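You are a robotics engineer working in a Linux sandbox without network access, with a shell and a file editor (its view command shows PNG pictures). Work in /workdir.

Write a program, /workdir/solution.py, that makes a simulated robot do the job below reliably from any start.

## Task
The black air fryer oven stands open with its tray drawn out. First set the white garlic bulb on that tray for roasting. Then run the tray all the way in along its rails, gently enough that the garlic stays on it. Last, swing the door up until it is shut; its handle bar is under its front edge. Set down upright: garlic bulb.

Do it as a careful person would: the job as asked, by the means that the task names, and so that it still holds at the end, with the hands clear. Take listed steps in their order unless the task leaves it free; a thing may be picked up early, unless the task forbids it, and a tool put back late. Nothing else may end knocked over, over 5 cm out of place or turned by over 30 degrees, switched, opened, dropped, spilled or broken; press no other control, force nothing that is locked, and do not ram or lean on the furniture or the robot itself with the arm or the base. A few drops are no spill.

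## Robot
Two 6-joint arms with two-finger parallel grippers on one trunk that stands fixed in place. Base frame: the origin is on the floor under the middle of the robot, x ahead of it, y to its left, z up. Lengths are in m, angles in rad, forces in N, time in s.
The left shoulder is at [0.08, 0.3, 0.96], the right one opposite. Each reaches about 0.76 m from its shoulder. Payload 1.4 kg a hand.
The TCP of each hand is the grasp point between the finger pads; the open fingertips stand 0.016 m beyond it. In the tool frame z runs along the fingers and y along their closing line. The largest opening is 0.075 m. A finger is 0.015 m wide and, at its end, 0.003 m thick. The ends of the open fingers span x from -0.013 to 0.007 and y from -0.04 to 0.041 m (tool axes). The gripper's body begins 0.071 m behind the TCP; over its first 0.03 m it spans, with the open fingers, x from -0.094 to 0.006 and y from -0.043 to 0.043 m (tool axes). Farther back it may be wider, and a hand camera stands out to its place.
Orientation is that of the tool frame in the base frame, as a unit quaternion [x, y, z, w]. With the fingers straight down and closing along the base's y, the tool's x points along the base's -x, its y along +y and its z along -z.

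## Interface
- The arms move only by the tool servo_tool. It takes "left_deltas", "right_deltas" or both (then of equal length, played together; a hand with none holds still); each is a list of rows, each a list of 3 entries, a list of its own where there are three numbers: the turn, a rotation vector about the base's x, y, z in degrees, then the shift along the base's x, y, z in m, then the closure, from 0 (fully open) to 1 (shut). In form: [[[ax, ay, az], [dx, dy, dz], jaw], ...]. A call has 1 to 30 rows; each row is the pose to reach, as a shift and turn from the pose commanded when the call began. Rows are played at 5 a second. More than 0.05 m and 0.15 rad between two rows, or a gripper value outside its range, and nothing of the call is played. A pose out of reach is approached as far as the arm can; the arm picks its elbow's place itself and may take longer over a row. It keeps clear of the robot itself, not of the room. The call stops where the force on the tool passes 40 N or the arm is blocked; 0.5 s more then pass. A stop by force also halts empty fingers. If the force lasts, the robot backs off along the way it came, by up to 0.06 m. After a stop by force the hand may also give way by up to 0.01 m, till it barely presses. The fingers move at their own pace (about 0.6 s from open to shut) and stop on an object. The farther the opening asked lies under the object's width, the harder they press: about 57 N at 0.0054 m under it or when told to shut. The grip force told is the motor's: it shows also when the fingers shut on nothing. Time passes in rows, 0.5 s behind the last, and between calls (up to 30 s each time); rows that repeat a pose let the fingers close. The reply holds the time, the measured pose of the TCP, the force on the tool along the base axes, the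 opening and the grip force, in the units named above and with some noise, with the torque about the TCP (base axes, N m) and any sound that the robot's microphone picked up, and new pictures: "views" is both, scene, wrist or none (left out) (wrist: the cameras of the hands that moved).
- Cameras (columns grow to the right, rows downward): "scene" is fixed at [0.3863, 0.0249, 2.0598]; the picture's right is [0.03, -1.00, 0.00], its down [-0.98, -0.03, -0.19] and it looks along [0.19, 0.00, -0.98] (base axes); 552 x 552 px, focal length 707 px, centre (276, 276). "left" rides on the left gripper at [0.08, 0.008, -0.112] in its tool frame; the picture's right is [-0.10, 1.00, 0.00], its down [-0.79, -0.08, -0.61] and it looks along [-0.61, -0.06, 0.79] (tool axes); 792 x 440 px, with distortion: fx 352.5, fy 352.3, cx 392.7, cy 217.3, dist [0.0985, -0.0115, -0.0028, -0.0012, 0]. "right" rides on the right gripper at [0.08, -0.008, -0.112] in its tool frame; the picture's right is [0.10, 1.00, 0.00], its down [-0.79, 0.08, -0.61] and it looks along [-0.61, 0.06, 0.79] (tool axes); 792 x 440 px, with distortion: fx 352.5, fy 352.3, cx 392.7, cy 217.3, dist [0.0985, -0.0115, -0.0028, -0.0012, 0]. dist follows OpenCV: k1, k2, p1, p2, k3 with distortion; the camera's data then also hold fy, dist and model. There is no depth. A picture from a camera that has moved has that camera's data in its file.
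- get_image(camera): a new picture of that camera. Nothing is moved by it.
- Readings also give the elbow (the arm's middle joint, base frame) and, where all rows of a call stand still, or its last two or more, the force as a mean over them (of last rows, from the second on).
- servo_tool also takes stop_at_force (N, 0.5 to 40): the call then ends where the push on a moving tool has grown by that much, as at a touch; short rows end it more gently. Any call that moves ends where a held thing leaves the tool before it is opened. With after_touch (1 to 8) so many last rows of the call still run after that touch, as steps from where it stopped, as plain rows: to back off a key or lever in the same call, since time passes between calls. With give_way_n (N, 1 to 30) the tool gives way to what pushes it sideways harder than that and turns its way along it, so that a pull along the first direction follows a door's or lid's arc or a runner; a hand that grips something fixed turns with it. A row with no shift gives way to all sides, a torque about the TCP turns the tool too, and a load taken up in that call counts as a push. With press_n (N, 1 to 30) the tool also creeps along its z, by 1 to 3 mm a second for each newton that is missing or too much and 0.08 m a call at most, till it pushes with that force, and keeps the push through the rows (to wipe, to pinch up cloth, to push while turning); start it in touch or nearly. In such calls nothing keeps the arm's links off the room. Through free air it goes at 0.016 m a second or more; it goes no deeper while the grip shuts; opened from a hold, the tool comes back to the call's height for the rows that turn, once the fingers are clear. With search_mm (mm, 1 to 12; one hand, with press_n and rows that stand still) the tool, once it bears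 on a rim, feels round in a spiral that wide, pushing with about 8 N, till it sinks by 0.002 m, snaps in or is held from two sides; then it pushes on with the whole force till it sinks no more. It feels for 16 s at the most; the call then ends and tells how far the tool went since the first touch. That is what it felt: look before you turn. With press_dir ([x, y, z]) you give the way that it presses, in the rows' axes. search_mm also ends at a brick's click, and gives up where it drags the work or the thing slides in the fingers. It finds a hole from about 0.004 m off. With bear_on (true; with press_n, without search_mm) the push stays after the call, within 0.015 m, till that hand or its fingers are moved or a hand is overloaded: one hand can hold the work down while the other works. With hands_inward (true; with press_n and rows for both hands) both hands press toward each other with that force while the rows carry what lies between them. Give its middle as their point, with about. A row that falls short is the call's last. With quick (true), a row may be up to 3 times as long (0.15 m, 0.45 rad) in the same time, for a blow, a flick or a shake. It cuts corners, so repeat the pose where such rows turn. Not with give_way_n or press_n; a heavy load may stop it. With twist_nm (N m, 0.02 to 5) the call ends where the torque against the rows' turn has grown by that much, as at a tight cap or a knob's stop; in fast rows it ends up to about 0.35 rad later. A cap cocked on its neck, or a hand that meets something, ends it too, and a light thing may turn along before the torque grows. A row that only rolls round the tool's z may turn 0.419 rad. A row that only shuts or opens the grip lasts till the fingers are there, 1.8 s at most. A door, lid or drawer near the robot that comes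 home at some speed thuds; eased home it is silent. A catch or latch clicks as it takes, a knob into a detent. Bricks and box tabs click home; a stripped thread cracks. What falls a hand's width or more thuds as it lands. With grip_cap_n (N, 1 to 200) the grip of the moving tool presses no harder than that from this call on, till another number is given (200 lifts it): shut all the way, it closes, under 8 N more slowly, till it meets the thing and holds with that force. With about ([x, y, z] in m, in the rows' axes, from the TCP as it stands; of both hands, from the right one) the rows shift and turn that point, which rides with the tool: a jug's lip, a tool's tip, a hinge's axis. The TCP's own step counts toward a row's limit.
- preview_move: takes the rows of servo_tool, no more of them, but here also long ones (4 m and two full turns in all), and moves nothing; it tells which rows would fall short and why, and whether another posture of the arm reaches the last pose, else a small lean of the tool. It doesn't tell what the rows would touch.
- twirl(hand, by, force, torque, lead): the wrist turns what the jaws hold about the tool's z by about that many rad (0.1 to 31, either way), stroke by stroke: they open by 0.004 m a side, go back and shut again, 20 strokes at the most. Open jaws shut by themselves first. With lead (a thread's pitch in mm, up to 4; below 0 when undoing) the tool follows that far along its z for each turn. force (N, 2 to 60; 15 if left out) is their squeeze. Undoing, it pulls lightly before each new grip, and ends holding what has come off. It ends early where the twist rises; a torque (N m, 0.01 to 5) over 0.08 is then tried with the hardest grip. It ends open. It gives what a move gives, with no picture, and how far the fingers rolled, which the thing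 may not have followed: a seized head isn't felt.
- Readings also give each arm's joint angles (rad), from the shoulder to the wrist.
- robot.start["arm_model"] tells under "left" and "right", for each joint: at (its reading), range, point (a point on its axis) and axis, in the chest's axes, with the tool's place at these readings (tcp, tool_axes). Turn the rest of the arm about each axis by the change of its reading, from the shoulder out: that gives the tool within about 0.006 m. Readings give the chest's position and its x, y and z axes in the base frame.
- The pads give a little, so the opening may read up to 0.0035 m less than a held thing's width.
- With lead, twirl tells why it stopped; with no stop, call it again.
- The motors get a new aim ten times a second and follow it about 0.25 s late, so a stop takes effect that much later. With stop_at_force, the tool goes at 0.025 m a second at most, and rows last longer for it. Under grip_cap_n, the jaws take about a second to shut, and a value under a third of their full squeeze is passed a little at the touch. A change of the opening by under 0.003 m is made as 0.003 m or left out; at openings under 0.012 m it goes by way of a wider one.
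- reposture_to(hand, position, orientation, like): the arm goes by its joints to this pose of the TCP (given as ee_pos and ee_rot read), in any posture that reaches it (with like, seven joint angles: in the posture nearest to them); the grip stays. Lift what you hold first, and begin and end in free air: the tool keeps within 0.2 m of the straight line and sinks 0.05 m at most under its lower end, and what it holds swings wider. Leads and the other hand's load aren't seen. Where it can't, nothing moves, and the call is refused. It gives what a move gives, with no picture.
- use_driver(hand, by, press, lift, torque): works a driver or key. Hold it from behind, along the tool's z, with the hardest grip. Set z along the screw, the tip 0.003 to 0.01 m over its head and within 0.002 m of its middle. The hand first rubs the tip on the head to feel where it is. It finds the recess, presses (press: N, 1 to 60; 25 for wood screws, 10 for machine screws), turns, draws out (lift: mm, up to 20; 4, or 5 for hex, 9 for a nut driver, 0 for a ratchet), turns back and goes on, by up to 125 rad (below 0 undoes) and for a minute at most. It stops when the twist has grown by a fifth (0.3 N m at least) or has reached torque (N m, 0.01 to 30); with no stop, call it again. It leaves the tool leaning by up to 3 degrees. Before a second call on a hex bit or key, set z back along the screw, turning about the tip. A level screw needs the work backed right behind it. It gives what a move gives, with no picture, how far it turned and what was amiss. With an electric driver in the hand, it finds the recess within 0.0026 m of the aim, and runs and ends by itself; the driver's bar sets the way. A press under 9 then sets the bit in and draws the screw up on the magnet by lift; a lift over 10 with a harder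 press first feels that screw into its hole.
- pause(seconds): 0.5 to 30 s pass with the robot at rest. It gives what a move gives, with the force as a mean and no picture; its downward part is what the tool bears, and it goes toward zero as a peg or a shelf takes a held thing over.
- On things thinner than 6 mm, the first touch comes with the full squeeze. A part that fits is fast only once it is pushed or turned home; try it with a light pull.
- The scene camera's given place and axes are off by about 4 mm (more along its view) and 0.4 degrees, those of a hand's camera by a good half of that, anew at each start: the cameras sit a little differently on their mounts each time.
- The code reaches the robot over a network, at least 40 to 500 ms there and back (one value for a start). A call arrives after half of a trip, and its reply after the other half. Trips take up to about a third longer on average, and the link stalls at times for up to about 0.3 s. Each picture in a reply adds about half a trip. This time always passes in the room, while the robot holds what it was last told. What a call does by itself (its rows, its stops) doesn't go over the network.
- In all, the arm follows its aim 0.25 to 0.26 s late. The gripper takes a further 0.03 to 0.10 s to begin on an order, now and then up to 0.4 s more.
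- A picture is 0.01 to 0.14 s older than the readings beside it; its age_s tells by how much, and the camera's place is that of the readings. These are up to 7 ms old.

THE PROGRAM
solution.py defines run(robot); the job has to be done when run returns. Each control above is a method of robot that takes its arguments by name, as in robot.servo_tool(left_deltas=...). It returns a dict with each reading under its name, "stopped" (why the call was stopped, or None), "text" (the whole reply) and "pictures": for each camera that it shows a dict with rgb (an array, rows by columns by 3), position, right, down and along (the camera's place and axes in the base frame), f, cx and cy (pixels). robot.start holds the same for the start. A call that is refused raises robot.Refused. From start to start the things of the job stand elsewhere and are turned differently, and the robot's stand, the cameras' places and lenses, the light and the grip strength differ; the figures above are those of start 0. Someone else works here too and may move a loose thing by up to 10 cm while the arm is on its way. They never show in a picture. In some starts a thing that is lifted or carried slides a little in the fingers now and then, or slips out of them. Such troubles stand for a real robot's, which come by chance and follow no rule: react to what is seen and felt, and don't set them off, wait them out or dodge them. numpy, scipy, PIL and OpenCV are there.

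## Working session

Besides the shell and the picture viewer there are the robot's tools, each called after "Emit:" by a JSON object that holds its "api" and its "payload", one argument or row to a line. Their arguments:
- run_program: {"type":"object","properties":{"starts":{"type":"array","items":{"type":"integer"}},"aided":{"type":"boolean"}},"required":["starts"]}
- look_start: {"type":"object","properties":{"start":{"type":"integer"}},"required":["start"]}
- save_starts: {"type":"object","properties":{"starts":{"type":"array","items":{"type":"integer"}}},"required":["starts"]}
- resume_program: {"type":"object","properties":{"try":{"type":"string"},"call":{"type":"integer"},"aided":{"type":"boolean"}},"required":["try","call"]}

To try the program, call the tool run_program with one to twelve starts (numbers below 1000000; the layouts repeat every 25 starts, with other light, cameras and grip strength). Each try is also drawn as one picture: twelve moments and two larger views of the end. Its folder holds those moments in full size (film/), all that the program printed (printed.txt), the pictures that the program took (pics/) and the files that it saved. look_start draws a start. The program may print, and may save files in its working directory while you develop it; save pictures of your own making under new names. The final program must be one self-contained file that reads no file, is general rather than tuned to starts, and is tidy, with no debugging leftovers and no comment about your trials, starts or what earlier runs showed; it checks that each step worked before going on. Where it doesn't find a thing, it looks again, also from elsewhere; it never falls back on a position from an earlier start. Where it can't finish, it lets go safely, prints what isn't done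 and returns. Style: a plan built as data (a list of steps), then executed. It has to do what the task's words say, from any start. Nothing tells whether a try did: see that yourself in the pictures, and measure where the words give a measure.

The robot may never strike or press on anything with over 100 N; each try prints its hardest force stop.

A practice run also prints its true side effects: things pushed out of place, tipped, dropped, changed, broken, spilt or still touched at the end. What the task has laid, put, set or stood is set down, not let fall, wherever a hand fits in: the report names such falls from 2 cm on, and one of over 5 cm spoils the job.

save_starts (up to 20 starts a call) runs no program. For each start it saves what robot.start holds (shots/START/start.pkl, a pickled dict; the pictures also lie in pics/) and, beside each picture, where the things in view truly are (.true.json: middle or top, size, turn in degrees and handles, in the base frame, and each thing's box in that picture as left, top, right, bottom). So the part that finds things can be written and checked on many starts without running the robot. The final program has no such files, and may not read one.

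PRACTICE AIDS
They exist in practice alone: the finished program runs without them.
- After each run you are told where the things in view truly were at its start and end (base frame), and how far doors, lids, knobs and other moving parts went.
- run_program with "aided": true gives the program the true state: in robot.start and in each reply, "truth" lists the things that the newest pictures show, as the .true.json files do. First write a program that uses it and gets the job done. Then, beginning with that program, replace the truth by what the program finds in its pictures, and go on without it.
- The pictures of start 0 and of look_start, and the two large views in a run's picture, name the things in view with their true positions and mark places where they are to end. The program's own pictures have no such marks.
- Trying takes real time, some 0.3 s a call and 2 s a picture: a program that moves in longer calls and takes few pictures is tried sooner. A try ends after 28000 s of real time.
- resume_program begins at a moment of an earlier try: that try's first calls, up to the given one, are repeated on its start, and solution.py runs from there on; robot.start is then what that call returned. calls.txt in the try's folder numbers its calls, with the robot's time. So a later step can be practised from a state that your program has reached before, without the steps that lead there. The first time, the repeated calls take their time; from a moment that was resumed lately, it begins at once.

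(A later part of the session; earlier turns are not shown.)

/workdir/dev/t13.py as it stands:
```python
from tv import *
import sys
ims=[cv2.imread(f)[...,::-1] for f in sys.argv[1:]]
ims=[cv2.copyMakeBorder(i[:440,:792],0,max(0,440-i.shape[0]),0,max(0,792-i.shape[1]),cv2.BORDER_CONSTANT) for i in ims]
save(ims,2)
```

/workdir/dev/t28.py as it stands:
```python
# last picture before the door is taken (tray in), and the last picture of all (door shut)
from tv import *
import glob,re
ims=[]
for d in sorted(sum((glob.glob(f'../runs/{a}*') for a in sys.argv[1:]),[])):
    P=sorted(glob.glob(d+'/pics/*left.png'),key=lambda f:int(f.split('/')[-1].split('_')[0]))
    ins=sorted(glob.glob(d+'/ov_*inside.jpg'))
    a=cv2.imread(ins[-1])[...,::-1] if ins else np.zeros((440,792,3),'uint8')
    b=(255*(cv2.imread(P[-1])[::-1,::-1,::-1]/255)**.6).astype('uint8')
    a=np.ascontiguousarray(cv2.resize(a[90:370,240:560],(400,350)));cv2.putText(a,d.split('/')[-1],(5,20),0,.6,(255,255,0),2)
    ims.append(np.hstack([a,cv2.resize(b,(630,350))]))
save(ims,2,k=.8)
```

View /workdir/pics/z.png

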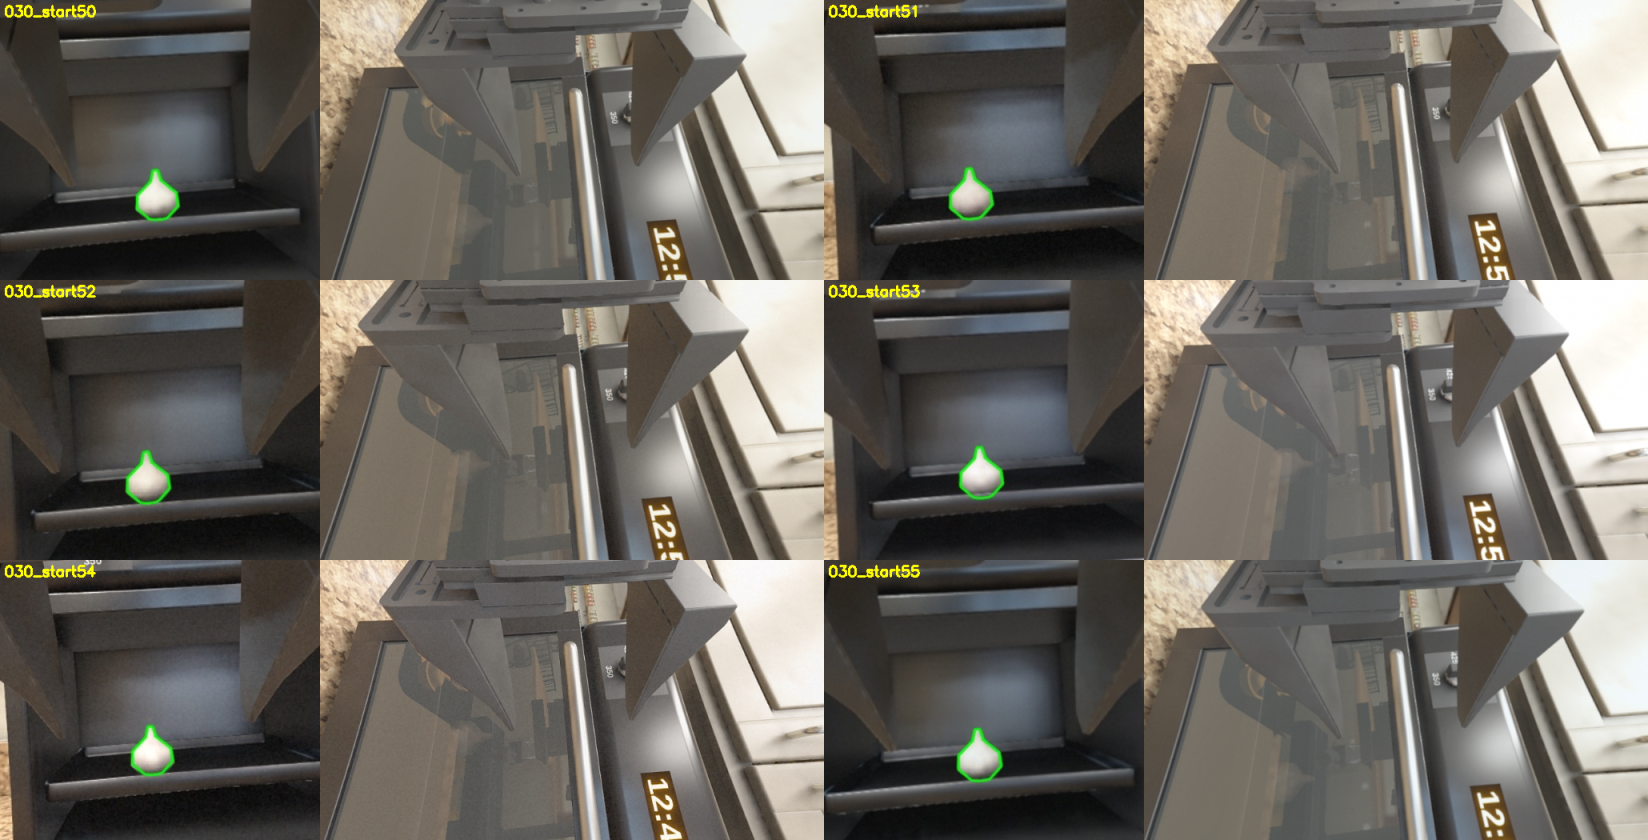

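Emit:
{"api": "run_program", "payload": {
  "starts": [56,57,58,59,60,61,63,64,65,66,67,69]
}}

```text
start 56: the program ran to its end; ended at 272 s after 134 calls; force stops 0; side effects: none; picture: runs/031_start56/film.png
truly, at the start (base frame, m): garlic bulb middle [0.703, -0.177, 0.943], turned 38.0 degrees; air fryer oven tray top [0.745, 0.12, 0.993], turned -90.0 degrees; air fryer oven tray middle [0.745, 0.12, 0.993], slid to 0.17 (shut 0.0, open 0.17); air fryer oven door middle [0.642, 0.12, 0.948], turned to 81.8 degrees (shut 0.0, open 88.0); fruit tartlet middle [0.53, 0.35, 0.933]; fruit tartlet middle [0.55, 0.45, 0.933]; snack tray middle [0.585, 0.38, 0.925], turned -176.0 degrees; fruit tartlet middle [0.6, 0.38, 0.933]; fruit tartlet middle [0.63, 0.301, 0.932]; hulled strawberry middle [0.742, -0.33, 0.932], turned -180.0 degrees; fruit tartlet middle [0.63, 0.46, 0.933]; can drawer middle [0.744, -0.16, 0.746], slid to 0.0 (shut 0.0, open 0.432)
truly, at the end (base frame, m): air fryer oven door middle [0.769, 0.12, 1.066], turned to 0.0 degrees (shut 0.0, open 88.0); fruit tartlet middle [0.53, 0.35, 0.933]; fruit tartlet middle [0.55, 0.45, 0.933]; snack tray middle [0.585, 0.38, 0.925], turned -176.0 degrees; fruit tartlet middle [0.6, 0.38, 0.933]; fruit tartlet middle [0.63, 0.3, 0.933]; fruit tartlet middle [0.63, 0.46, 0.933]; hulled strawberry middle [0.742, -0.33, 0.932], turned -180.0 degrees
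truly, parts that move: air fryer oven tray slides from 0 (shut) to 170 (open) mm: 170 at the start, -0 to 170 on the way, 0 at the end; air fryer oven door turns from 0 (shut) to 88 (open) degrees: 81.8 at the start, -0 to 81.9 on the way, 0 at the end; can drawer slides from 0 (shut) to 432 (open) mm: 0 at the start, 0 to 0 on the way, 0 at the end; air fryer oven dial turns from 0 (shut) to 270 (open) degrees: 0 at the start, 0 to 0 on the way, 0 at the end; utensil top drawer slides from 0 (shut) to 432 (open) mm: 0 at the start, 0 to 0 on the way, 0 at the end
Trying to set the garlic upright on the tray: the garlic is not where it was.
Done.

start 57: the program ran to its end; ended at 200 s after 113 calls; force stops 0; side effects: none; picture: runs/031_start57/film.png
truly, at the start (base frame, m): garlic bulb middle [0.62, -0.114, 0.943], turned -53.0 degrees; air fryer oven tray top [0.745, 0.12, 0.993], turned -90.0 degrees; air fryer oven tray middle [0.745, 0.12, 0.993], slid to 0.17 (shut 0.0, open 0.17); air fryer oven door middle [0.642, 0.12, 0.948], turned to 81.8 degrees (shut 0.0, open 88.0); fruit tartlet middle [0.53, 0.35, 0.933]; hulled strawberry middle [0.66, -0.33, 0.932], turned -180.0 degrees; fruit tartlet middle [0.55, 0.45, 0.933]; snack tray middle [0.585, 0.38, 0.925], turned -176.0 degrees; fruit tartlet middle [0.6, 0.38, 0.933]; fruit tartlet middle [0.63, 0.301, 0.932]; fruit tartlet middle [0.63, 0.46, 0.933]; can drawer middle [0.744, -0.16, 0.746], slid to 0.0 (shut 0.0, open 0.432)
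truly, at the end (base frame, m): air fryer oven door middle [0.769, 0.12, 1.066], turned to 0.0 degrees (shut 0.0, open 88.0); fruit tartlet middle [0.53, 0.35, 0.933]; snack tray middle [0.585, 0.38, 0.925], turned -176.0 degrees; fruit tartlet middle [0.55, 0.45, 0.933]; fruit tartlet middle [0.6, 0.38, 0.933]; fruit tartlet middle [0.63, 0.3, 0.933]; hulled strawberry middle [0.66, -0.33, 0.932], turned -180.0 degrees; fruit tartlet middle [0.63, 0.46, 0.933]
truly, parts that move: air fryer oven tray slides from 0 (shut) to 170 (open) mm: 170 at the start, -0 to 170 on the way, 0.1 at the end; air fryer oven door turns from 0 (shut) to 88 (open) degrees: 81.8 at the start, -0 to 81.9 on the way, 0 at the end; can drawer slides from 0 (shut) to 432 (open) mm: 0 at the start, 0 to 0 on the way, 0 at the end; air fryer oven dial turns from 0 (shut) to 270 (open) degrees: 0 at the start, 0 to 0 on the way, 0 at the end; utensil top drawer slides from 0 (shut) to 432 (open) mm: 0 at the start, 0 to 0 on the way, 0 at the end
Done.

start 58: the program ran to its end; ended at 234 s after 117 calls; force stops 0; side effects: none; picture: runs/031_start58/film.png
truly, at the start (base frame, m): garlic bulb middle [0.654, -0.155, 0.943], turned 156.0 degrees; air fryer oven tray top [0.745, 0.17, 0.993], turned -90.0 degrees; air fryer oven tray middle [0.745, 0.17, 0.993], slid to 0.17 (shut 0.0, open 0.17); air fryer oven door middle [0.642, 0.17, 0.948], turned to 81.8 degrees (shut 0.0, open 88.0); hulled strawberry middle [0.512, -0.28, 0.932], turned -180.0 degrees; fruit tartlet middle [0.53, 0.4, 0.933]; snack tray middle [0.585, 0.43, 0.925], turned -176.0 degrees; fruit tartlet middle [0.55, 0.5, 0.933]; fruit tartlet middle [0.6, 0.43, 0.933]; fruit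 tartlet middle [0.63, 0.351, 0.932]; fruit tartlet middle [0.63, 0.51, 0.933]; can drawer middle [0.744, -0.11, 0.746], slid to 0.0 (shut 0.0, open 0.432)
truly, at the end (base frame, m): air fryer oven door middle [0.769, 0.17, 1.066], turned to 0.0 degrees (shut 0.0, open 88.0); hulled strawberry middle [0.512, -0.28, 0.932], turned -180.0 degrees; fruit tartlet middle [0.53, 0.4, 0.933]; snack tray middle [0.585, 0.43, 0.925], turned -176.0 degrees; fruit tartlet middle [0.63, 0.35, 0.933]; fruit tartlet middle [0.6, 0.43, 0.933]; fruit tartlet middle [0.55, 0.5, 0.933]; fruit tartlet middle [0.63, 0.51, 0.933]
truly, parts that move: air fryer oven tray slides from 0 (shut) to 170 (open) mm: 170 at the start, -0 to 170 on the way, 0 at the end; air fryer oven door turns from 0 (shut) to 88 (open) degrees: 81.8 at the start, -0 to 81.9 on the way, 0 at the end; can drawer slides from 0 (shut) to 432 (open) mm: 0 at the start, 0 to 0 on the way, 0 at the end; air fryer oven dial turns from 0 (shut) to 270 (open) degrees: 0 at the start, 0 to 0 on the way, 0 at the end; utensil top drawer slides from 0 (shut) to 432 (open) mm: 0 at the start, 0 to 0 on the way, 0 at the end
Done.

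start 59: the program ran to its end; ended at 233 s after 119 calls; force stops 0; side effects: none; picture: runs/031_start59/film.png
truly, at the start (base frame, m): garlic bulb middle [0.551, -0.259, 0.943], turned 28.0 degrees; air fryer oven tray top [0.745, 0.12, 0.993], turned -90.0 degrees; air fryer oven tray middle [0.745, 0.12, 0.993], slid to 0.17 (shut 0.0, open 0.17); air fryer oven door middle [0.642, 0.12, 0.948], turned to 81.8 degrees (shut 0.0, open 88.0); fruit tartlet middle [0.53, 0.35, 0.933]; hulled strawberry middle [0.663, -0.33, 0.932], turned -180.0 degrees; fruit tartlet middle [0.55, 0.45, 0.933]; snack tray middle [0.585, 0.38, 0.925], turned -176.0 degrees; fruit tartlet middle [0.6, 0.38, 0.933]; fruit tartlet middle [0.63, 0.301, 0.932]; fruit tartlet middle [0.63, 0.46, 0.933]; can drawer middle [0.744, -0.16, 0.746], slid to 0.0 (shut 0.0, open 0.432)
truly, at the end (base frame, m): garlic bulb middle [0.835, 0.108, 1.023], turned 49.0 degrees; air fryer oven tray middle [0.915, 0.12, 0.993], slid to 0.0 (shut 0.0, open 0.17); air fryer oven door middle [0.642, 0.12, 0.948], turned to 81.9 degrees (shut 0.0, open 88.0); fruit tartlet middle [0.53, 0.35, 0.933]; fruit tartlet middle [0.55, 0.45, 0.933]; snack tray middle [0.585, 0.38, 0.925], turned -176.0 degrees; fruit tartlet middle [0.6, 0.38, 0.933]; fruit tartlet middle [0.63, 0.301, 0.932]; hulled strawberry middle [0.663, -0.33, 0.932], turned -180.0 degrees; fruit tartlet middle [0.63, 0.46, 0.933]
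truly, parts that move: air fryer oven tray slides from 0 (shut) to 170 (open) mm: 170 at the start, -0 to 170 on the way, 0 at the end; air fryer oven door turns from 0 (shut) to 88 (open) degrees: 81.8 at the start, 81.8 to 81.9 on the way, 81.9 at the end; can drawer slides from 0 (shut) to 432 (open) mm: 0 at the start, 0 to 0 on the way, 0 at the end; air fryer oven dial turns from 0 (shut) to 270 (open) degrees: 0 at the start, 0 to 0 on the way, 0 at the end; utensil top drawer slides from 0 (shut) to 432 (open) mm: 0 at the start, 0 to 0 on the way, 0 at the end
Not done: run the tray all the way in; swing the door shut

start 60: the program ran to its end; ended at 273 s after 125 calls; force stops 0; side effects: none; picture: runs/031_start60/film.png
truly, at the start (base frame, m): garlic bulb middle [0.649, -0.124, 0.943], turned -17.0 degrees; air fryer oven tray top [0.745, 0.17, 0.993], turned -90.0 degrees; air fryer oven tray middle [0.745, 0.17, 0.993], slid to 0.17 (shut 0.0, open 0.17); air fryer oven door middle [0.642, 0.17, 0.948], turned to 81.8 degrees (shut 0.0, open 88.0); fruit tartlet middle [0.53, 0.4, 0.933]; snack tray middle [0.585, 0.43, 0.925], turned -176.0 degrees; fruit tartlet middle [0.55, 0.5, 0.933]; hulled strawberry middle [0.718, -0.28, 0.932], turned -180.0 degrees; fruit tartlet middle [0.6, 0.43, 0.933]; fruit tartlet middle [0.63, 0.351, 0.932]; fruit tartlet middle [0.63, 0.51, 0.933]; can drawer middle [0.744, -0.11, 0.746], slid to 0.0 (shut 0.0, open 0.432)
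truly, at the end (base frame, m): air fryer oven door middle [0.769, 0.17, 1.066], turned to 0.0 degrees (shut 0.0, open 88.0); fruit tartlet middle [0.53, 0.4, 0.933]; snack tray middle [0.585, 0.43, 0.925], turned -176.0 degrees; fruit tartlet middle [0.63, 0.35, 0.933]; fruit tartlet middle [0.6, 0.43, 0.933]; fruit tartlet middle [0.55, 0.5, 0.933]; fruit tartlet middle [0.63, 0.51, 0.933]; hulled strawberry middle [0.718, -0.28, 0.932], turned -180.0 degrees
truly, parts that move: air fryer oven tray slides from 0 (shut) to 170 (open) mm: 170 at the start, -0 to 170 on the way, 0 at the end; air fryer oven door turns from 0 (shut) to 88 (open) degrees: 81.8 at the start, 0 to 81.9 on the way, 0 at the end; can drawer slides from 0 (shut) to 432 (open) mm: 0 at the start, 0 to 0 on the way, 0 at the end; air fryer oven dial turns from 0 (shut) to 270 (open) degrees: 0 at the start, 0 to 0 on the way, 0 at the end; utensil top drawer slides from 0 (shut) to 432 (open) mm: 0 at the start, 0 to 0 on the way, 0 at the end
Trying to set the garlic upright on the tray: the garlic is not where it was.
Done.

start 61: the program ran to its end; ended at 230 s after 112 calls; force stops 0; side effects: none; picture: runs/031_start61/film.png
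truly, at the start (base frame, m): garlic bulb middle [0.62, -0.141, 0.943], turned -139.0 degrees; air fryer oven tray top [0.695, 0.12, 0.993], turned -90.0 degrees; air fryer oven tray middle [0.695, 0.12, 0.993], slid to 0.17 (shut 0.0, open 0.17); air fryer oven door middle [0.592, 0.12, 0.948], turned to 81.8 degrees (shut 0.0, open 88.0); fruit tartlet middle [0.48, 0.35, 0.933]; hulled strawberry middle [0.511, -0.33, 0.932], turned -180.0 degrees; snack tray middle [0.535, 0.38, 0.925], turned -176.0 degrees; fruit tartlet middle [0.5, 0.45, 0.933]; fruit tartlet middle [0.55, 0.38, 0.933]; fruit tartlet middle [0.58, 0.301, 0.932]; fruit tartlet middle [0.58, 0.46, 0.933]; utensil top drawer middle [0.694, 0.377, 0.743], slid to 0.0 (shut 0.0, open 0.432); can drawer middle [0.694, -0.16, 0.746], slid to 0.0 (shut 0.0, open 0.432)
truly, at the end (base frame, m): air fryer oven door middle [0.719, 0.12, 1.066], turned to 0.0 degrees (shut 0.0, open 88.0); fruit tartlet middle [0.48, 0.35, 0.933]; hulled strawberry middle [0.511, -0.33, 0.932], turned -180.0 degrees; snack tray middle [0.535, 0.38, 0.925], turned -176.0 degrees; fruit tartlet middle [0.55, 0.38, 0.933]; fruit tartlet middle [0.5, 0.45, 0.933]; fruit tartlet middle [0.58, 0.3, 0.933]; fruit tartlet middle [0.58, 0.46, 0.933]
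truly, parts that move: air fryer oven tray slides from 0 (shut) to 170 (open) mm: 170 at the start, -0 to 170 on the way, 0 at the end; air fryer oven door turns from 0 (shut) to 88 (open) degrees: 81.8 at the start, 0 to 81.9 on the way, 0 at the end; utensil top drawer slides from 0 (shut) to 432 (open) mm: 0 at the start, 0 to 0 on the way, 0 at the end; can drawer slides from 0 (shut) to 432 (open) mm: 0 at the start, 0 to 0 on the way, 0 at the end; air fryer oven dial turns from 0 (shut) to 270 (open) degrees: 0 at the start, 0 to 0 on the way, 0 at the end
Done.

start 63: the program ran to its end; ended at 185 s after 91 calls; force stops 0; side effects: none; picture: runs/031_start63/film.png
truly, at the start (base frame, m): garlic bulb middle [0.528, -0.202, 0.943], turned 167.0 degrees; air fryer oven tray top [0.695, 0.02, 0.993], turned -90.0 degrees; air fryer oven tray middle [0.695, 0.02, 0.993], slid to 0.17 (shut 0.0, open 0.17); air fryer oven door middle [0.592, 0.02, 0.948], turned to 81.8 degrees (shut 0.0, open 88.0); fruit tartlet middle [0.48, 0.25, 0.933]; fruit tartlet middle [0.5, 0.35, 0.933]; hulled strawberry middle [0.496, -0.43, 0.932], turned -180.0 degrees; snack tray middle [0.535, 0.28, 0.925], turned -176.0 degrees; fruit tartlet middle [0.55, 0.28, 0.933]; fruit tartlet middle [0.58, 0.36, 0.933]; fruit tartlet middle [0.58, 0.201, 0.932]; can drawer middle [0.694, -0.26, 0.746], slid to 0.0 (shut 0.0, open 0.432); utensil top drawer middle [0.694, 0.277, 0.743], slid to 0.0 (shut 0.0, open 0.432)
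truly, at the end (base frame, m): air fryer oven door middle [0.719, 0.02, 1.066], turned to 0.0 degrees (shut 0.0, open 88.0); fruit tartlet middle [0.48, 0.25, 0.933]; fruit tartlet middle [0.5, 0.35, 0.933]; snack tray middle [0.535, 0.28, 0.925], turned -176.0 degrees; hulled strawberry middle [0.496, -0.43, 0.932], turned -180.0 degrees; fruit tartlet middle [0.55, 0.28, 0.933]; fruit tartlet middle [0.58, 0.2, 0.933]; fruit tartlet middle [0.58, 0.36, 0.933]
truly, parts that move: air fryer oven tray slides from 0 (shut) to 170 (open) mm: 170 at the start, -0 to 170 on the way, 0 at the end; air fryer oven door turns from 0 (shut) to 88 (open) degrees: 81.8 at the start, 0 to 81.9 on the way, 0 at the end; can drawer slides from 0 (shut) to 432 (open) mm: 0 at the start, 0 to 0 on the way, 0 at the end; utensil top drawer slides from 0 (shut) to 432 (open) mm: 0 at the start, 0 to 0 on the way, 0 at the end; air fryer oven dial turns from 0 (shut) to 270 (open) degrees: 0 at the start, 0 to 0 on the way, 0 at the end
Done.

start 64: the program ran to its end; ended at 285 s after 147 calls; force stops 0; side effects: none; picture: runs/031_start64/film.png
truly, at the start (base frame, m): garlic bulb middle [0.59, -0.261, 0.943], turned 4.0 degrees; air fryer oven tray top [0.745, 0.17, 0.993], turned -90.0 degrees; air fryer oven tray middle [0.745, 0.17, 0.993], slid to 0.17 (shut 0.0, open 0.17); air fryer oven door middle [0.642, 0.17, 0.948], turned to 81.8 degrees (shut 0.0, open 88.0); hulled strawberry middle [0.512, -0.28, 0.932], turned -180.0 degrees; fruit tartlet middle [0.53, 0.4, 0.933]; snack tray middle [0.585, 0.43, 0.925], turned -176.0 degrees; fruit tartlet middle [0.6, 0.43, 0.933]; fruit tartlet middle [0.63, 0.351, 0.932]; can drawer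 middle [0.744, -0.11, 0.746], slid to 0.0 (shut 0.0, open 0.432)
truly, at the end (base frame, m): air fryer oven door middle [0.768, 0.17, 1.066], turned to 0.1 degrees (shut 0.0, open 88.0); hulled strawberry middle [0.512, -0.28, 0.932], turned -180.0 degrees; fruit tartlet middle [0.53, 0.4, 0.933]; snack tray middle [0.585, 0.43, 0.925], turned -176.0 degrees; fruit tartlet middle [0.63, 0.35, 0.933]; fruit tartlet middle [0.6, 0.43, 0.933]
truly, parts that move: air fryer oven tray slides from 0 (shut) to 170 (open) mm: 170 at the start, -0 to 170 on the way, 0.1 at the end; air fryer oven door turns from 0 (shut) to 88 (open) degrees: 81.8 at the start, 0.1 to 81.9 on the way, 0.1 at the end; can drawer slides from 0 (shut) to 432 (open) mm: 0 at the start, 0 to 0 on the way, 0 at the end; air fryer oven dial turns from 0 (shut) to 270 (open) degrees: 0 at the start, 0 to 0 on the way, 0 at the end; utensil top drawer slides from 0 (shut) to 432 (open) mm: 0 at the start, 0 to 0 on the way, 0 at the end
Trying to set the garlic upright on the tray: the fingers have no good hold of the garlic.
Trying to set the garlic upright on the tray: the garlic is not where it was.
Done.

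start 65: the program crashed; ended at 156 s after 76 calls; force stops 0; side effects: garlic was dropped, not set down; garlic bulb was let fall 6 cm into its place; picture: runs/031_start65/film.png
truly, at the start (base frame, m): garlic bulb middle [0.565, -0.219, 0.943], turned -179.0 degrees; air fryer oven tray top [0.745, 0.17, 0.993], turned -90.0 degrees; air fryer oven tray middle [0.745, 0.17, 0.993], slid to 0.17 (shut 0.0, open 0.17); air fryer oven door middle [0.642, 0.17, 0.948], turned to 81.8 degrees (shut 0.0, open 88.0); hulled strawberry middle [0.625, -0.331, 0.932], turned -180.0 degrees; fruit tartlet middle [0.53, 0.4, 0.933]; snack tray middle [0.585, 0.43, 0.925], turned -176.0 degrees; fruit tartlet middle [0.55, 0.5, 0.933]; fruit tartlet middle [0.6, 0.43, 0.933]; fruit tartlet middle [0.63, 0.351, 0.932]; fruit tartlet middle [0.63, 0.51, 0.933]; can drawer middle [0.744, -0.11, 0.746], slid to 0.0 (shut 0.0, open 0.432)
truly, at the end (base frame, m): garlic bulb middle [0.55, -0.043, 0.943], turned -154.0 degrees; air fryer oven tray top [0.745, 0.17, 0.993], turned -90.0 degrees; air fryer oven tray middle [0.745, 0.17, 0.993], slid to 0.17 (shut 0.0, open 0.17); air fryer oven door middle [0.642, 0.17, 0.948], turned to 81.8 degrees (shut 0.0, open 88.0); hulled strawberry middle [0.625, -0.331, 0.932], turned -180.0 degrees; fruit tartlet middle [0.53, 0.4, 0.933]; snack tray middle [0.585, 0.43, 0.925], turned -176.0 degrees; fruit tartlet middle [0.63, 0.351, 0.932]; fruit tartlet middle [0.6, 0.43, 0.933]; fruit tartlet middle [0.55, 0.5, 0.933]; can drawer middle [0.744, -0.11, 0.746], slid to 0.0 (shut 0.0, open 0.432); fruit tartlet middle [0.63, 0.51, 0.933]
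truly, parts that move: air fryer oven tray slides from 0 (shut) to 170 (open) mm: 170 at the start, 170 to 170 on the way, 170 at the end; air fryer oven door turns from 0 (shut) to 88 (open) degrees: 81.8 at the start, 81.8 to 81.8 on the way, 81.8 at the end; can drawer slides from 0 (shut) to 432 (open) mm: 0 at the start, 0 to 0 on the way, 0 at the end; air fryer oven dial turns from 0 (shut) to 270 (open) degrees: 0 at the start, 0 to 0 on the way, 0 at the end
o set the garlic upright on the tray: the garlic slipped from the fingers.
Trying to set the garlic upright on the tray: the garlic slipped from the fingers.
Traceback (most recent call last):
  File "solution.py", line 1404, in run
    _run(spy)
    ~~~~^^^^^
  File "solution.py", line 1348, in run
    if not carry_out(robot, job, step):
           ~~~~~~~~~^^^^^^^^^^^^^^^^^^
  File "solution.py", line 1336, in carry_out
    step.action(job)
    ~~~~~~~~~~~^^^^^
  File "solution.py", line 1166, in move_garlic
    self.inspect()
    ~~~~~~~~~~~~^^
  File "solution.py", line 1074, in inspect
    lie = fit_lie(views, self.kitchen.garlic.waist, 0.028)
  File "solution.py", line 476, in fit_lie
    fits = [polish(view, [bulbs[i] for i in {0, *ranked[:12]}]) for view, bulbs in zip(views, rough)]
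            ~~~~~~^^^^^^^^^^^^^^^^^^^^^^^^^^^^^^^^^^^^^^^^^^^^^
  File "solution.py", line 459, in polish
    result = minimize(lambda shift: -matcher(*garlic_outline(view, bulb.waist + 0.002 * shift, bulb.axis)),
  File "solution.py", line 459, in <lambda>
    result = minimize(lambda shift: -matcher(*garlic_outline(view, bulb.waist + 0.002 * shift, bulb.axis)),
                                              ~~~~~~~~~~~~~~^^^^^^^^^^^^^^^^^^^^^^^^^^^^^^^^^^^^^^^^^^^^^
  File "solution.py", line 412, in garlic_outline
    along = unit(sides[index])
                 ~~~~~^^^^^^^
IndexError: index 26 is out of bounds for axis 0 with size 26

start 66: the program ran to its end; ended at 239 s after 116 calls; force stops 0; side effects: none; picture: runs/031_start66/film.png
truly, at the start (base frame, m): garlic bulb middle [0.631, -0.217, 0.943], turned -24.0 degrees; air fryer oven tray top [0.695, 0.12, 0.993], turned -90.0 degrees; air fryer oven tray middle [0.695, 0.12, 0.993], slid to 0.17 (shut 0.0, open 0.17); air fryer oven door middle [0.592, 0.12, 0.948], turned to 81.8 degrees (shut 0.0, open 88.0); fruit tartlet middle [0.48, 0.35, 0.933]; hulled strawberry middle [0.487, -0.33, 0.932], turned -180.0 degrees; snack tray middle [0.535, 0.38, 0.925], turned -176.0 degrees; fruit tartlet middle [0.5, 0.45, 0.933]; fruit tartlet middle [0.55, 0.38, 0.933]; fruit tartlet middle [0.58, 0.301, 0.932]; fruit tartlet middle [0.58, 0.46, 0.933]; utensil top drawer middle [0.694, 0.377, 0.743], slid to 0.0 (shut 0.0, open 0.432); can drawer middle [0.694, -0.16, 0.746], slid to 0.0 (shut 0.0, open 0.432)
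truly, at the end (base frame, m): air fryer oven door middle [0.719, 0.12, 1.066], turned to 0.0 degrees (shut 0.0, open 88.0); fruit tartlet middle [0.48, 0.35, 0.933]; hulled strawberry middle [0.487, -0.33, 0.932], turned -180.0 degrees; snack tray middle [0.535, 0.38, 0.925], turned -176.0 degrees; fruit tartlet middle [0.5, 0.45, 0.933]; fruit tartlet middle [0.55, 0.38, 0.933]; fruit tartlet middle [0.58, 0.3, 0.933]; fruit tartlet middle [0.58, 0.46, 0.933]
truly, parts that move: air fryer oven tray slides from 0 (shut) to 170 (open) mm: 170 at the start, -0 to 170 on the way, 0 at the end; air fryer oven door turns from 0 (shut) to 88 (open) degrees: 81.8 at the start, -0 to 81.9 on the way, 0 at the end; utensil top drawer slides from 0 (shut) to 432 (open) mm: 0 at the start, 0 to 0 on the way, 0 at the end; can drawer slides from 0 (shut) to 432 (open) mm: 0 at the start, 0 to 0 on the way, 0 at the end; air fryer oven dial turns from 0 (shut) to 270 (open) degrees: 0 at the start, 0 to 0 on the way, 0 at the end
Done.

start 67: the program ran to its end; ended at 233 s after 117 calls; force stops 0; side effects: none; picture: runs/031_start67/film.png
truly, at the start (base frame, m): garlic bulb middle [0.626, -0.231, 0.943], turned 22.0 degrees; air fryer oven tray top [0.745, 0.12, 0.993], turned -90.0 degrees; air fryer oven tray middle [0.745, 0.12, 0.993], slid to 0.17 (shut 0.0, open 0.17); air fryer oven door middle [0.642, 0.12, 0.948], turned to 81.8 degrees (shut 0.0, open 88.0); fruit tartlet middle [0.53, 0.35, 0.933]; fruit tartlet middle [0.55, 0.45, 0.933]; snack tray middle [0.585, 0.38, 0.925], turned -176.0 degrees; fruit tartlet middle [0.6, 0.38, 0.933]; fruit tartlet middle [0.63, 0.301, 0.932]; hulled strawberry middle [0.737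, -0.33, 0.932], turned -180.0 degrees; can drawer middle [0.744, -0.16, 0.746], slid to 0.0 (shut 0.0, open 0.432)
truly, at the end (base frame, m): air fryer oven door middle [0.769, 0.12, 1.066], turned to 0.0 degrees (shut 0.0, open 88.0); fruit tartlet middle [0.53, 0.35, 0.933]; snack tray middle [0.585, 0.38, 0.925], turned -176.0 degrees; fruit tartlet middle [0.55, 0.45, 0.933]; fruit tartlet middle [0.6, 0.38, 0.933]; fruit tartlet middle [0.63, 0.3, 0.933]; hulled strawberry middle [0.737, -0.33, 0.932], turned -180.0 degrees
truly, parts that move: air fryer oven tray slides from 0 (shut) to 170 (open) mm: 170 at the start, -0 to 170 on the way, 0 at the end; air fryer oven door turns from 0 (shut) to 88 (open) degrees: 81.8 at the start, -0 to 81.9 on the way, 0 at the end; can drawer slides from 0 (shut) to 432 (open) mm: 0 at the start, 0 to 0 on the way, 0 at the end; air fryer oven dial turns from 0 (shut) to 270 (open) degrees: 0 at the start, 0 to 0 on the way, 0 at the end; utensil top drawer slides from 0 (shut) to 432 (open) mm: 0 at the start, 0 to 0 on the way, 0 at the end
Done.

start 69: the program ran to its end; ended at 316 s after 154 calls; force stops 0; side effects: none; picture: runs/031_start69/film.png
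truly, at the start (base frame, m): garlic bulb middle [0.745, -0.131, 0.943], turned -63.0 degrees; air fryer oven tray top [0.745, 0.17, 0.993], turned -90.0 degrees; air fryer oven tray middle [0.745, 0.17, 0.993], slid to 0.17 (shut 0.0, open 0.17); air fryer oven door middle [0.642, 0.17, 0.948], turned to 81.8 degrees (shut 0.0, open 88.0); fruit tartlet middle [0.53, 0.4, 0.933]; hulled strawberry middle [0.625, -0.198, 0.932], turned -180.0 degrees; snack tray middle [0.585, 0.43, 0.925], turned -176.0 degrees; fruit tartlet middle [0.55, 0.5, 0.933]; fruit tartlet middle [0.6, 0.43, 0.933]; fruit tartlet middle [0.63, 0.351, 0.932]; fruit tartlet middle [0.63, 0.51, 0.933]; can drawer middle [0.744, -0.11, 0.746], slid to 0.0 (shut 0.0, open 0.432)
truly, at the end (base frame, m): air fryer oven door middle [0.769, 0.17, 1.066], turned to 0.0 degrees (shut 0.0, open 88.0); fruit tartlet middle [0.53, 0.4, 0.933]; snack tray middle [0.585, 0.43, 0.925], turned -176.0 degrees; hulled strawberry middle [0.625, -0.198, 0.932], turned -180.0 degrees; fruit tartlet middle [0.63, 0.35, 0.933]; fruit tartlet middle [0.6, 0.43, 0.933]; fruit tartlet middle [0.55, 0.5, 0.933]; fruit tartlet middle [0.63, 0.51, 0.933]
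truly, parts that move: air fryer oven tray slides from 0 (shut) to 170 (open) mm: 170 at the start, -0 to 170 on the way, 0 at the end; air fryer oven door turns from 0 (shut) to 88 (open) degrees: 81.8 at the start, -0 to 81.9 on the way, 0 at the end; can drawer slides from 0 (shut) to 432 (open) mm: 0 at the start, 0 to 0 on the way, 0 at the end; air fryer oven dial turns from 0 (shut) to 270 (open) degrees: 0 at the start, 0 to 0 on the way, 0 at the end; utensil top drawer slides from 0 (shut) to 432 (open) mm: 0 at the start, 0 to 0 on the way, 0 at the end
Trying to set the garlic upright on the tray: the garlic is not where it was.
Trying to set the garlic upright on the tray: the fingers have no good hold of the garlic.
Done.
```

```bash
cd /workdir/dev; cat > sm.sh <<'E'
for d in ../runs/$1_*; do echo "== $(basename $d) $(grep -E 'SWING|SETTLE|TROUBLE|inspect|inside|door' $d/notes.txt | grep -v '^    c' | sed -E 's/ \[\]//g; s/^\[([0-9]+)\] /\1:/; s/inspect (left|right) \[.*\] /insp /; s/the garlic //; s/TROUBLE/!!/' | cut -c1-60 | tr '\n' '|')"; done
E
bash sm.sh 031; python3 t28.py 031
```

```text
== 031_start56 10:!! is not where it was|18:insp 0.0 0.0 0.573|79:insp 0.0 0.0 0.562|103:inside [ 3.2 -0.4  0. ] 0.577|133:door [-2.9 -5.7  0.4] 0.752|
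== 031_start57 60:insp 0.0 0.0 0.555|84:inside [16.9  2.2 -6.2] 0.621|112:door [ 4.4 -3.6 -3.9] 0.772|
== 031_start58 64:insp 0.0 0.0 0.572|86:inside [21.9 -1.7 -2.3] 0.52|116:door [-5.6 -1.4  0. ] 0.712|
== 031_start59 59:insp 0.0 0.0 0.505|82:inside [ 17.1 -20.6 -13.7] 0.106|85:inside [ -7.7 -13.4  -7.9] 0.097|88:inside [-21.9  11.8  13.7] 0.166|112:inside [-17.1 -12.3  -7.7] 0.132|115:inside [-22.8  -4.   -5.7] 0.097|118:inside [-1.6 15.4 11.8] 0.134|
== 031_start60 6:!! is not where it was|14:insp 0.0 0.0 0.541|72:insp 0.0 0.0 0.514|94:inside [23.2 -5.5 -3.9] 0.531|124:door [ 4.4 -0.8  1.5] 0.735|
== 031_start61 59:insp 0.0 0.0 0.579|82:inside [-2.7 -2.8  0. ] 0.607|111:door [ 1.9  0.  -1. ] 0.74|
== 031_start63 32:insp 0.0 0.0 0.437|59:inside [-7.5 -7.4  8.9] 0.489|90:door [ 0.1 -5.6  6.5] 0.668|
== 031_start64 16:!! the fingers have no good hold of the garlic|24:insp 124.0 -20.0 0.438|27:!! is not where it was|35:insp 0.0 0.0 0.598|93:insp 0.0 0.0 0.518|116:inside [12.4 -0.6 -3.2] 0.545|146:door [-0.6 -1.6 -0.6] 0.716|
== 031_start65 39:SETTLE [114.9 309.2  66. ]|43:!! slipped from the fingers|51:insp 0.0 0.0 0.603|64:SETTLE [110.1 249.2  19. ]|68:!! slipped from the fingers|
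== 031_start66 64:insp 0.0 0.0 0.531|86:inside [ 6.5  3.3 -1.1] 0.599|115:door [-2.  -2.6 -2.5] 0.76|
== 031_start67 63:insp 0.0 0.0 0.526|87:inside [14.9 -0.3 -2.1] 0.534|116:door [ 1.9 -5.2 -1. ] 0.739|
== 031_start69 10:!! is not where it was|18:insp 0.0 0.0 0.582|32:!! the fingers have no good hold of the garlic|40:insp 0.0 0.0 0.581|98:insp 0.0 0.0 0.474|120:inside [ 0.4 -4.3 -0. ] 0.547|153:door [ 2.4 -1.4  2.5] 0.733|
```

```bash
cd /workdir/dev; grep -v -E '^    c|agree' ../runs/031_start59/notes.txt | sed -n '/^\[2[0-9]\] survey/,/^\[85\]/p' | grep -v -E 'push|state' | cut -c1-150; R=../runs/031_start59; python3 t13.py $R/ov_082_inside.jpg $R/ov_085_inside.jpg $R/ov_059_lie0.jpg $R/ov_059_lie1.jpg $R/ov_0*_sight.jpg
```

```text
[28] survey (array([773.5, 121.6, 914. ]), np.float64(0.5)) [ 555.  -151.2  935. ] 0.693 []
[28] carry left 0.014 0.016 [-18.3  30.    0. ] [-2.  0.  5.] [-96.   50.  100.8] [-11.8  34.    0. ] 4.0
[28] lag left [0.6 0.4 0. ]
[31] rough [ 2.3  4.4 -6.1] 0.599
[31] level left doubt 3.265 miss [-1.8 -1.6  0.8]
[31] pick left miss [8.3 2.4 9. ] 0.583 [-18.6  27.8  -2. ] []
[31] carry! left 0.014 0.017 [-18.3  28.    0. ] [-2.  0.  5.] [-96.   50.  101.1] [-11.8  34.    0. ] 6.0
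[34] pick left miss [-0.6  1.2 -0. ] 0.585 [-17.6  28.2   1. ] []
[36] grasp [-1.7 -0.4  5.6]
[37] gripped [0.1 0.  5.1] 0.044
[41] down [ 1.7  0.  12.4] [ 3.4  0.2 -3.4] 0.044
[42] down [ 1.3 -0.1  5.4] [ 3.7  0.3 -0. ] 0.044
[43] down [ 1.5  0.2 -0.2] [ 3.5 -0.   2.1] 0.044
[44] down [ 2.8 -0.2 -1.4] [ 2.1  0.4 -0.2] 0.044
[45] down [ 6.1 -1.3 -2.2] [-1.4  1.5 -2.9] 0.044
[46] down [ 7.9 -1.5 -2.5] [-3.3  1.7 -6. ] 0.044
[53] survey (array([773.5, 121.6, 914. ]), np.float64(0.5)) [ 683.2  174.2 1014. ] 0.806 []
[53] lag left [-3.3  1.4 -3.3]
[56] rough [-4.3  1.7 -7.5] 0.685
[56] level left doubt 2.0 miss [-0.9 -1.2  0. ]
[56] lag left [ 0.6 -0.1 -2. ]
[59] rough [-5.4 -1.4 -0.6] 0.538
[59] level left doubt 2.0 miss [ 0.   0.3 -0. ]
[59] lies [(0, 0, 0.668), (124, -20, 0.537), (124, -10, 0.531)]
[59] inspect left [-43, 20] 0.0 0.0 0.505 []
[59] lag left [ 1.6 -0.6 -5.4]
[62] level left doubt 2.0 miss [ 0.1 -0.3  0. ]
[62] sight shift [-2.8  0.  -7.5] 0.503
[66] level left doubt 2.0 miss [0.3 0.5 0. ]
[66] sight shift [-3.9 -1.3 -5.6] 0.651
[79] lag left [-1.1  0.9  1. ]
[82] level left doubt 2.0 miss [-0.3 -0.1 -0.3]
[82] inside [ 17.1 -20.6 -13.7] 0.106 [] []
[82] lag left [ 0.5 -0.4 -2.6]
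[85] level left doubt 2.0 miss [-0.   0.  -0.2]
```

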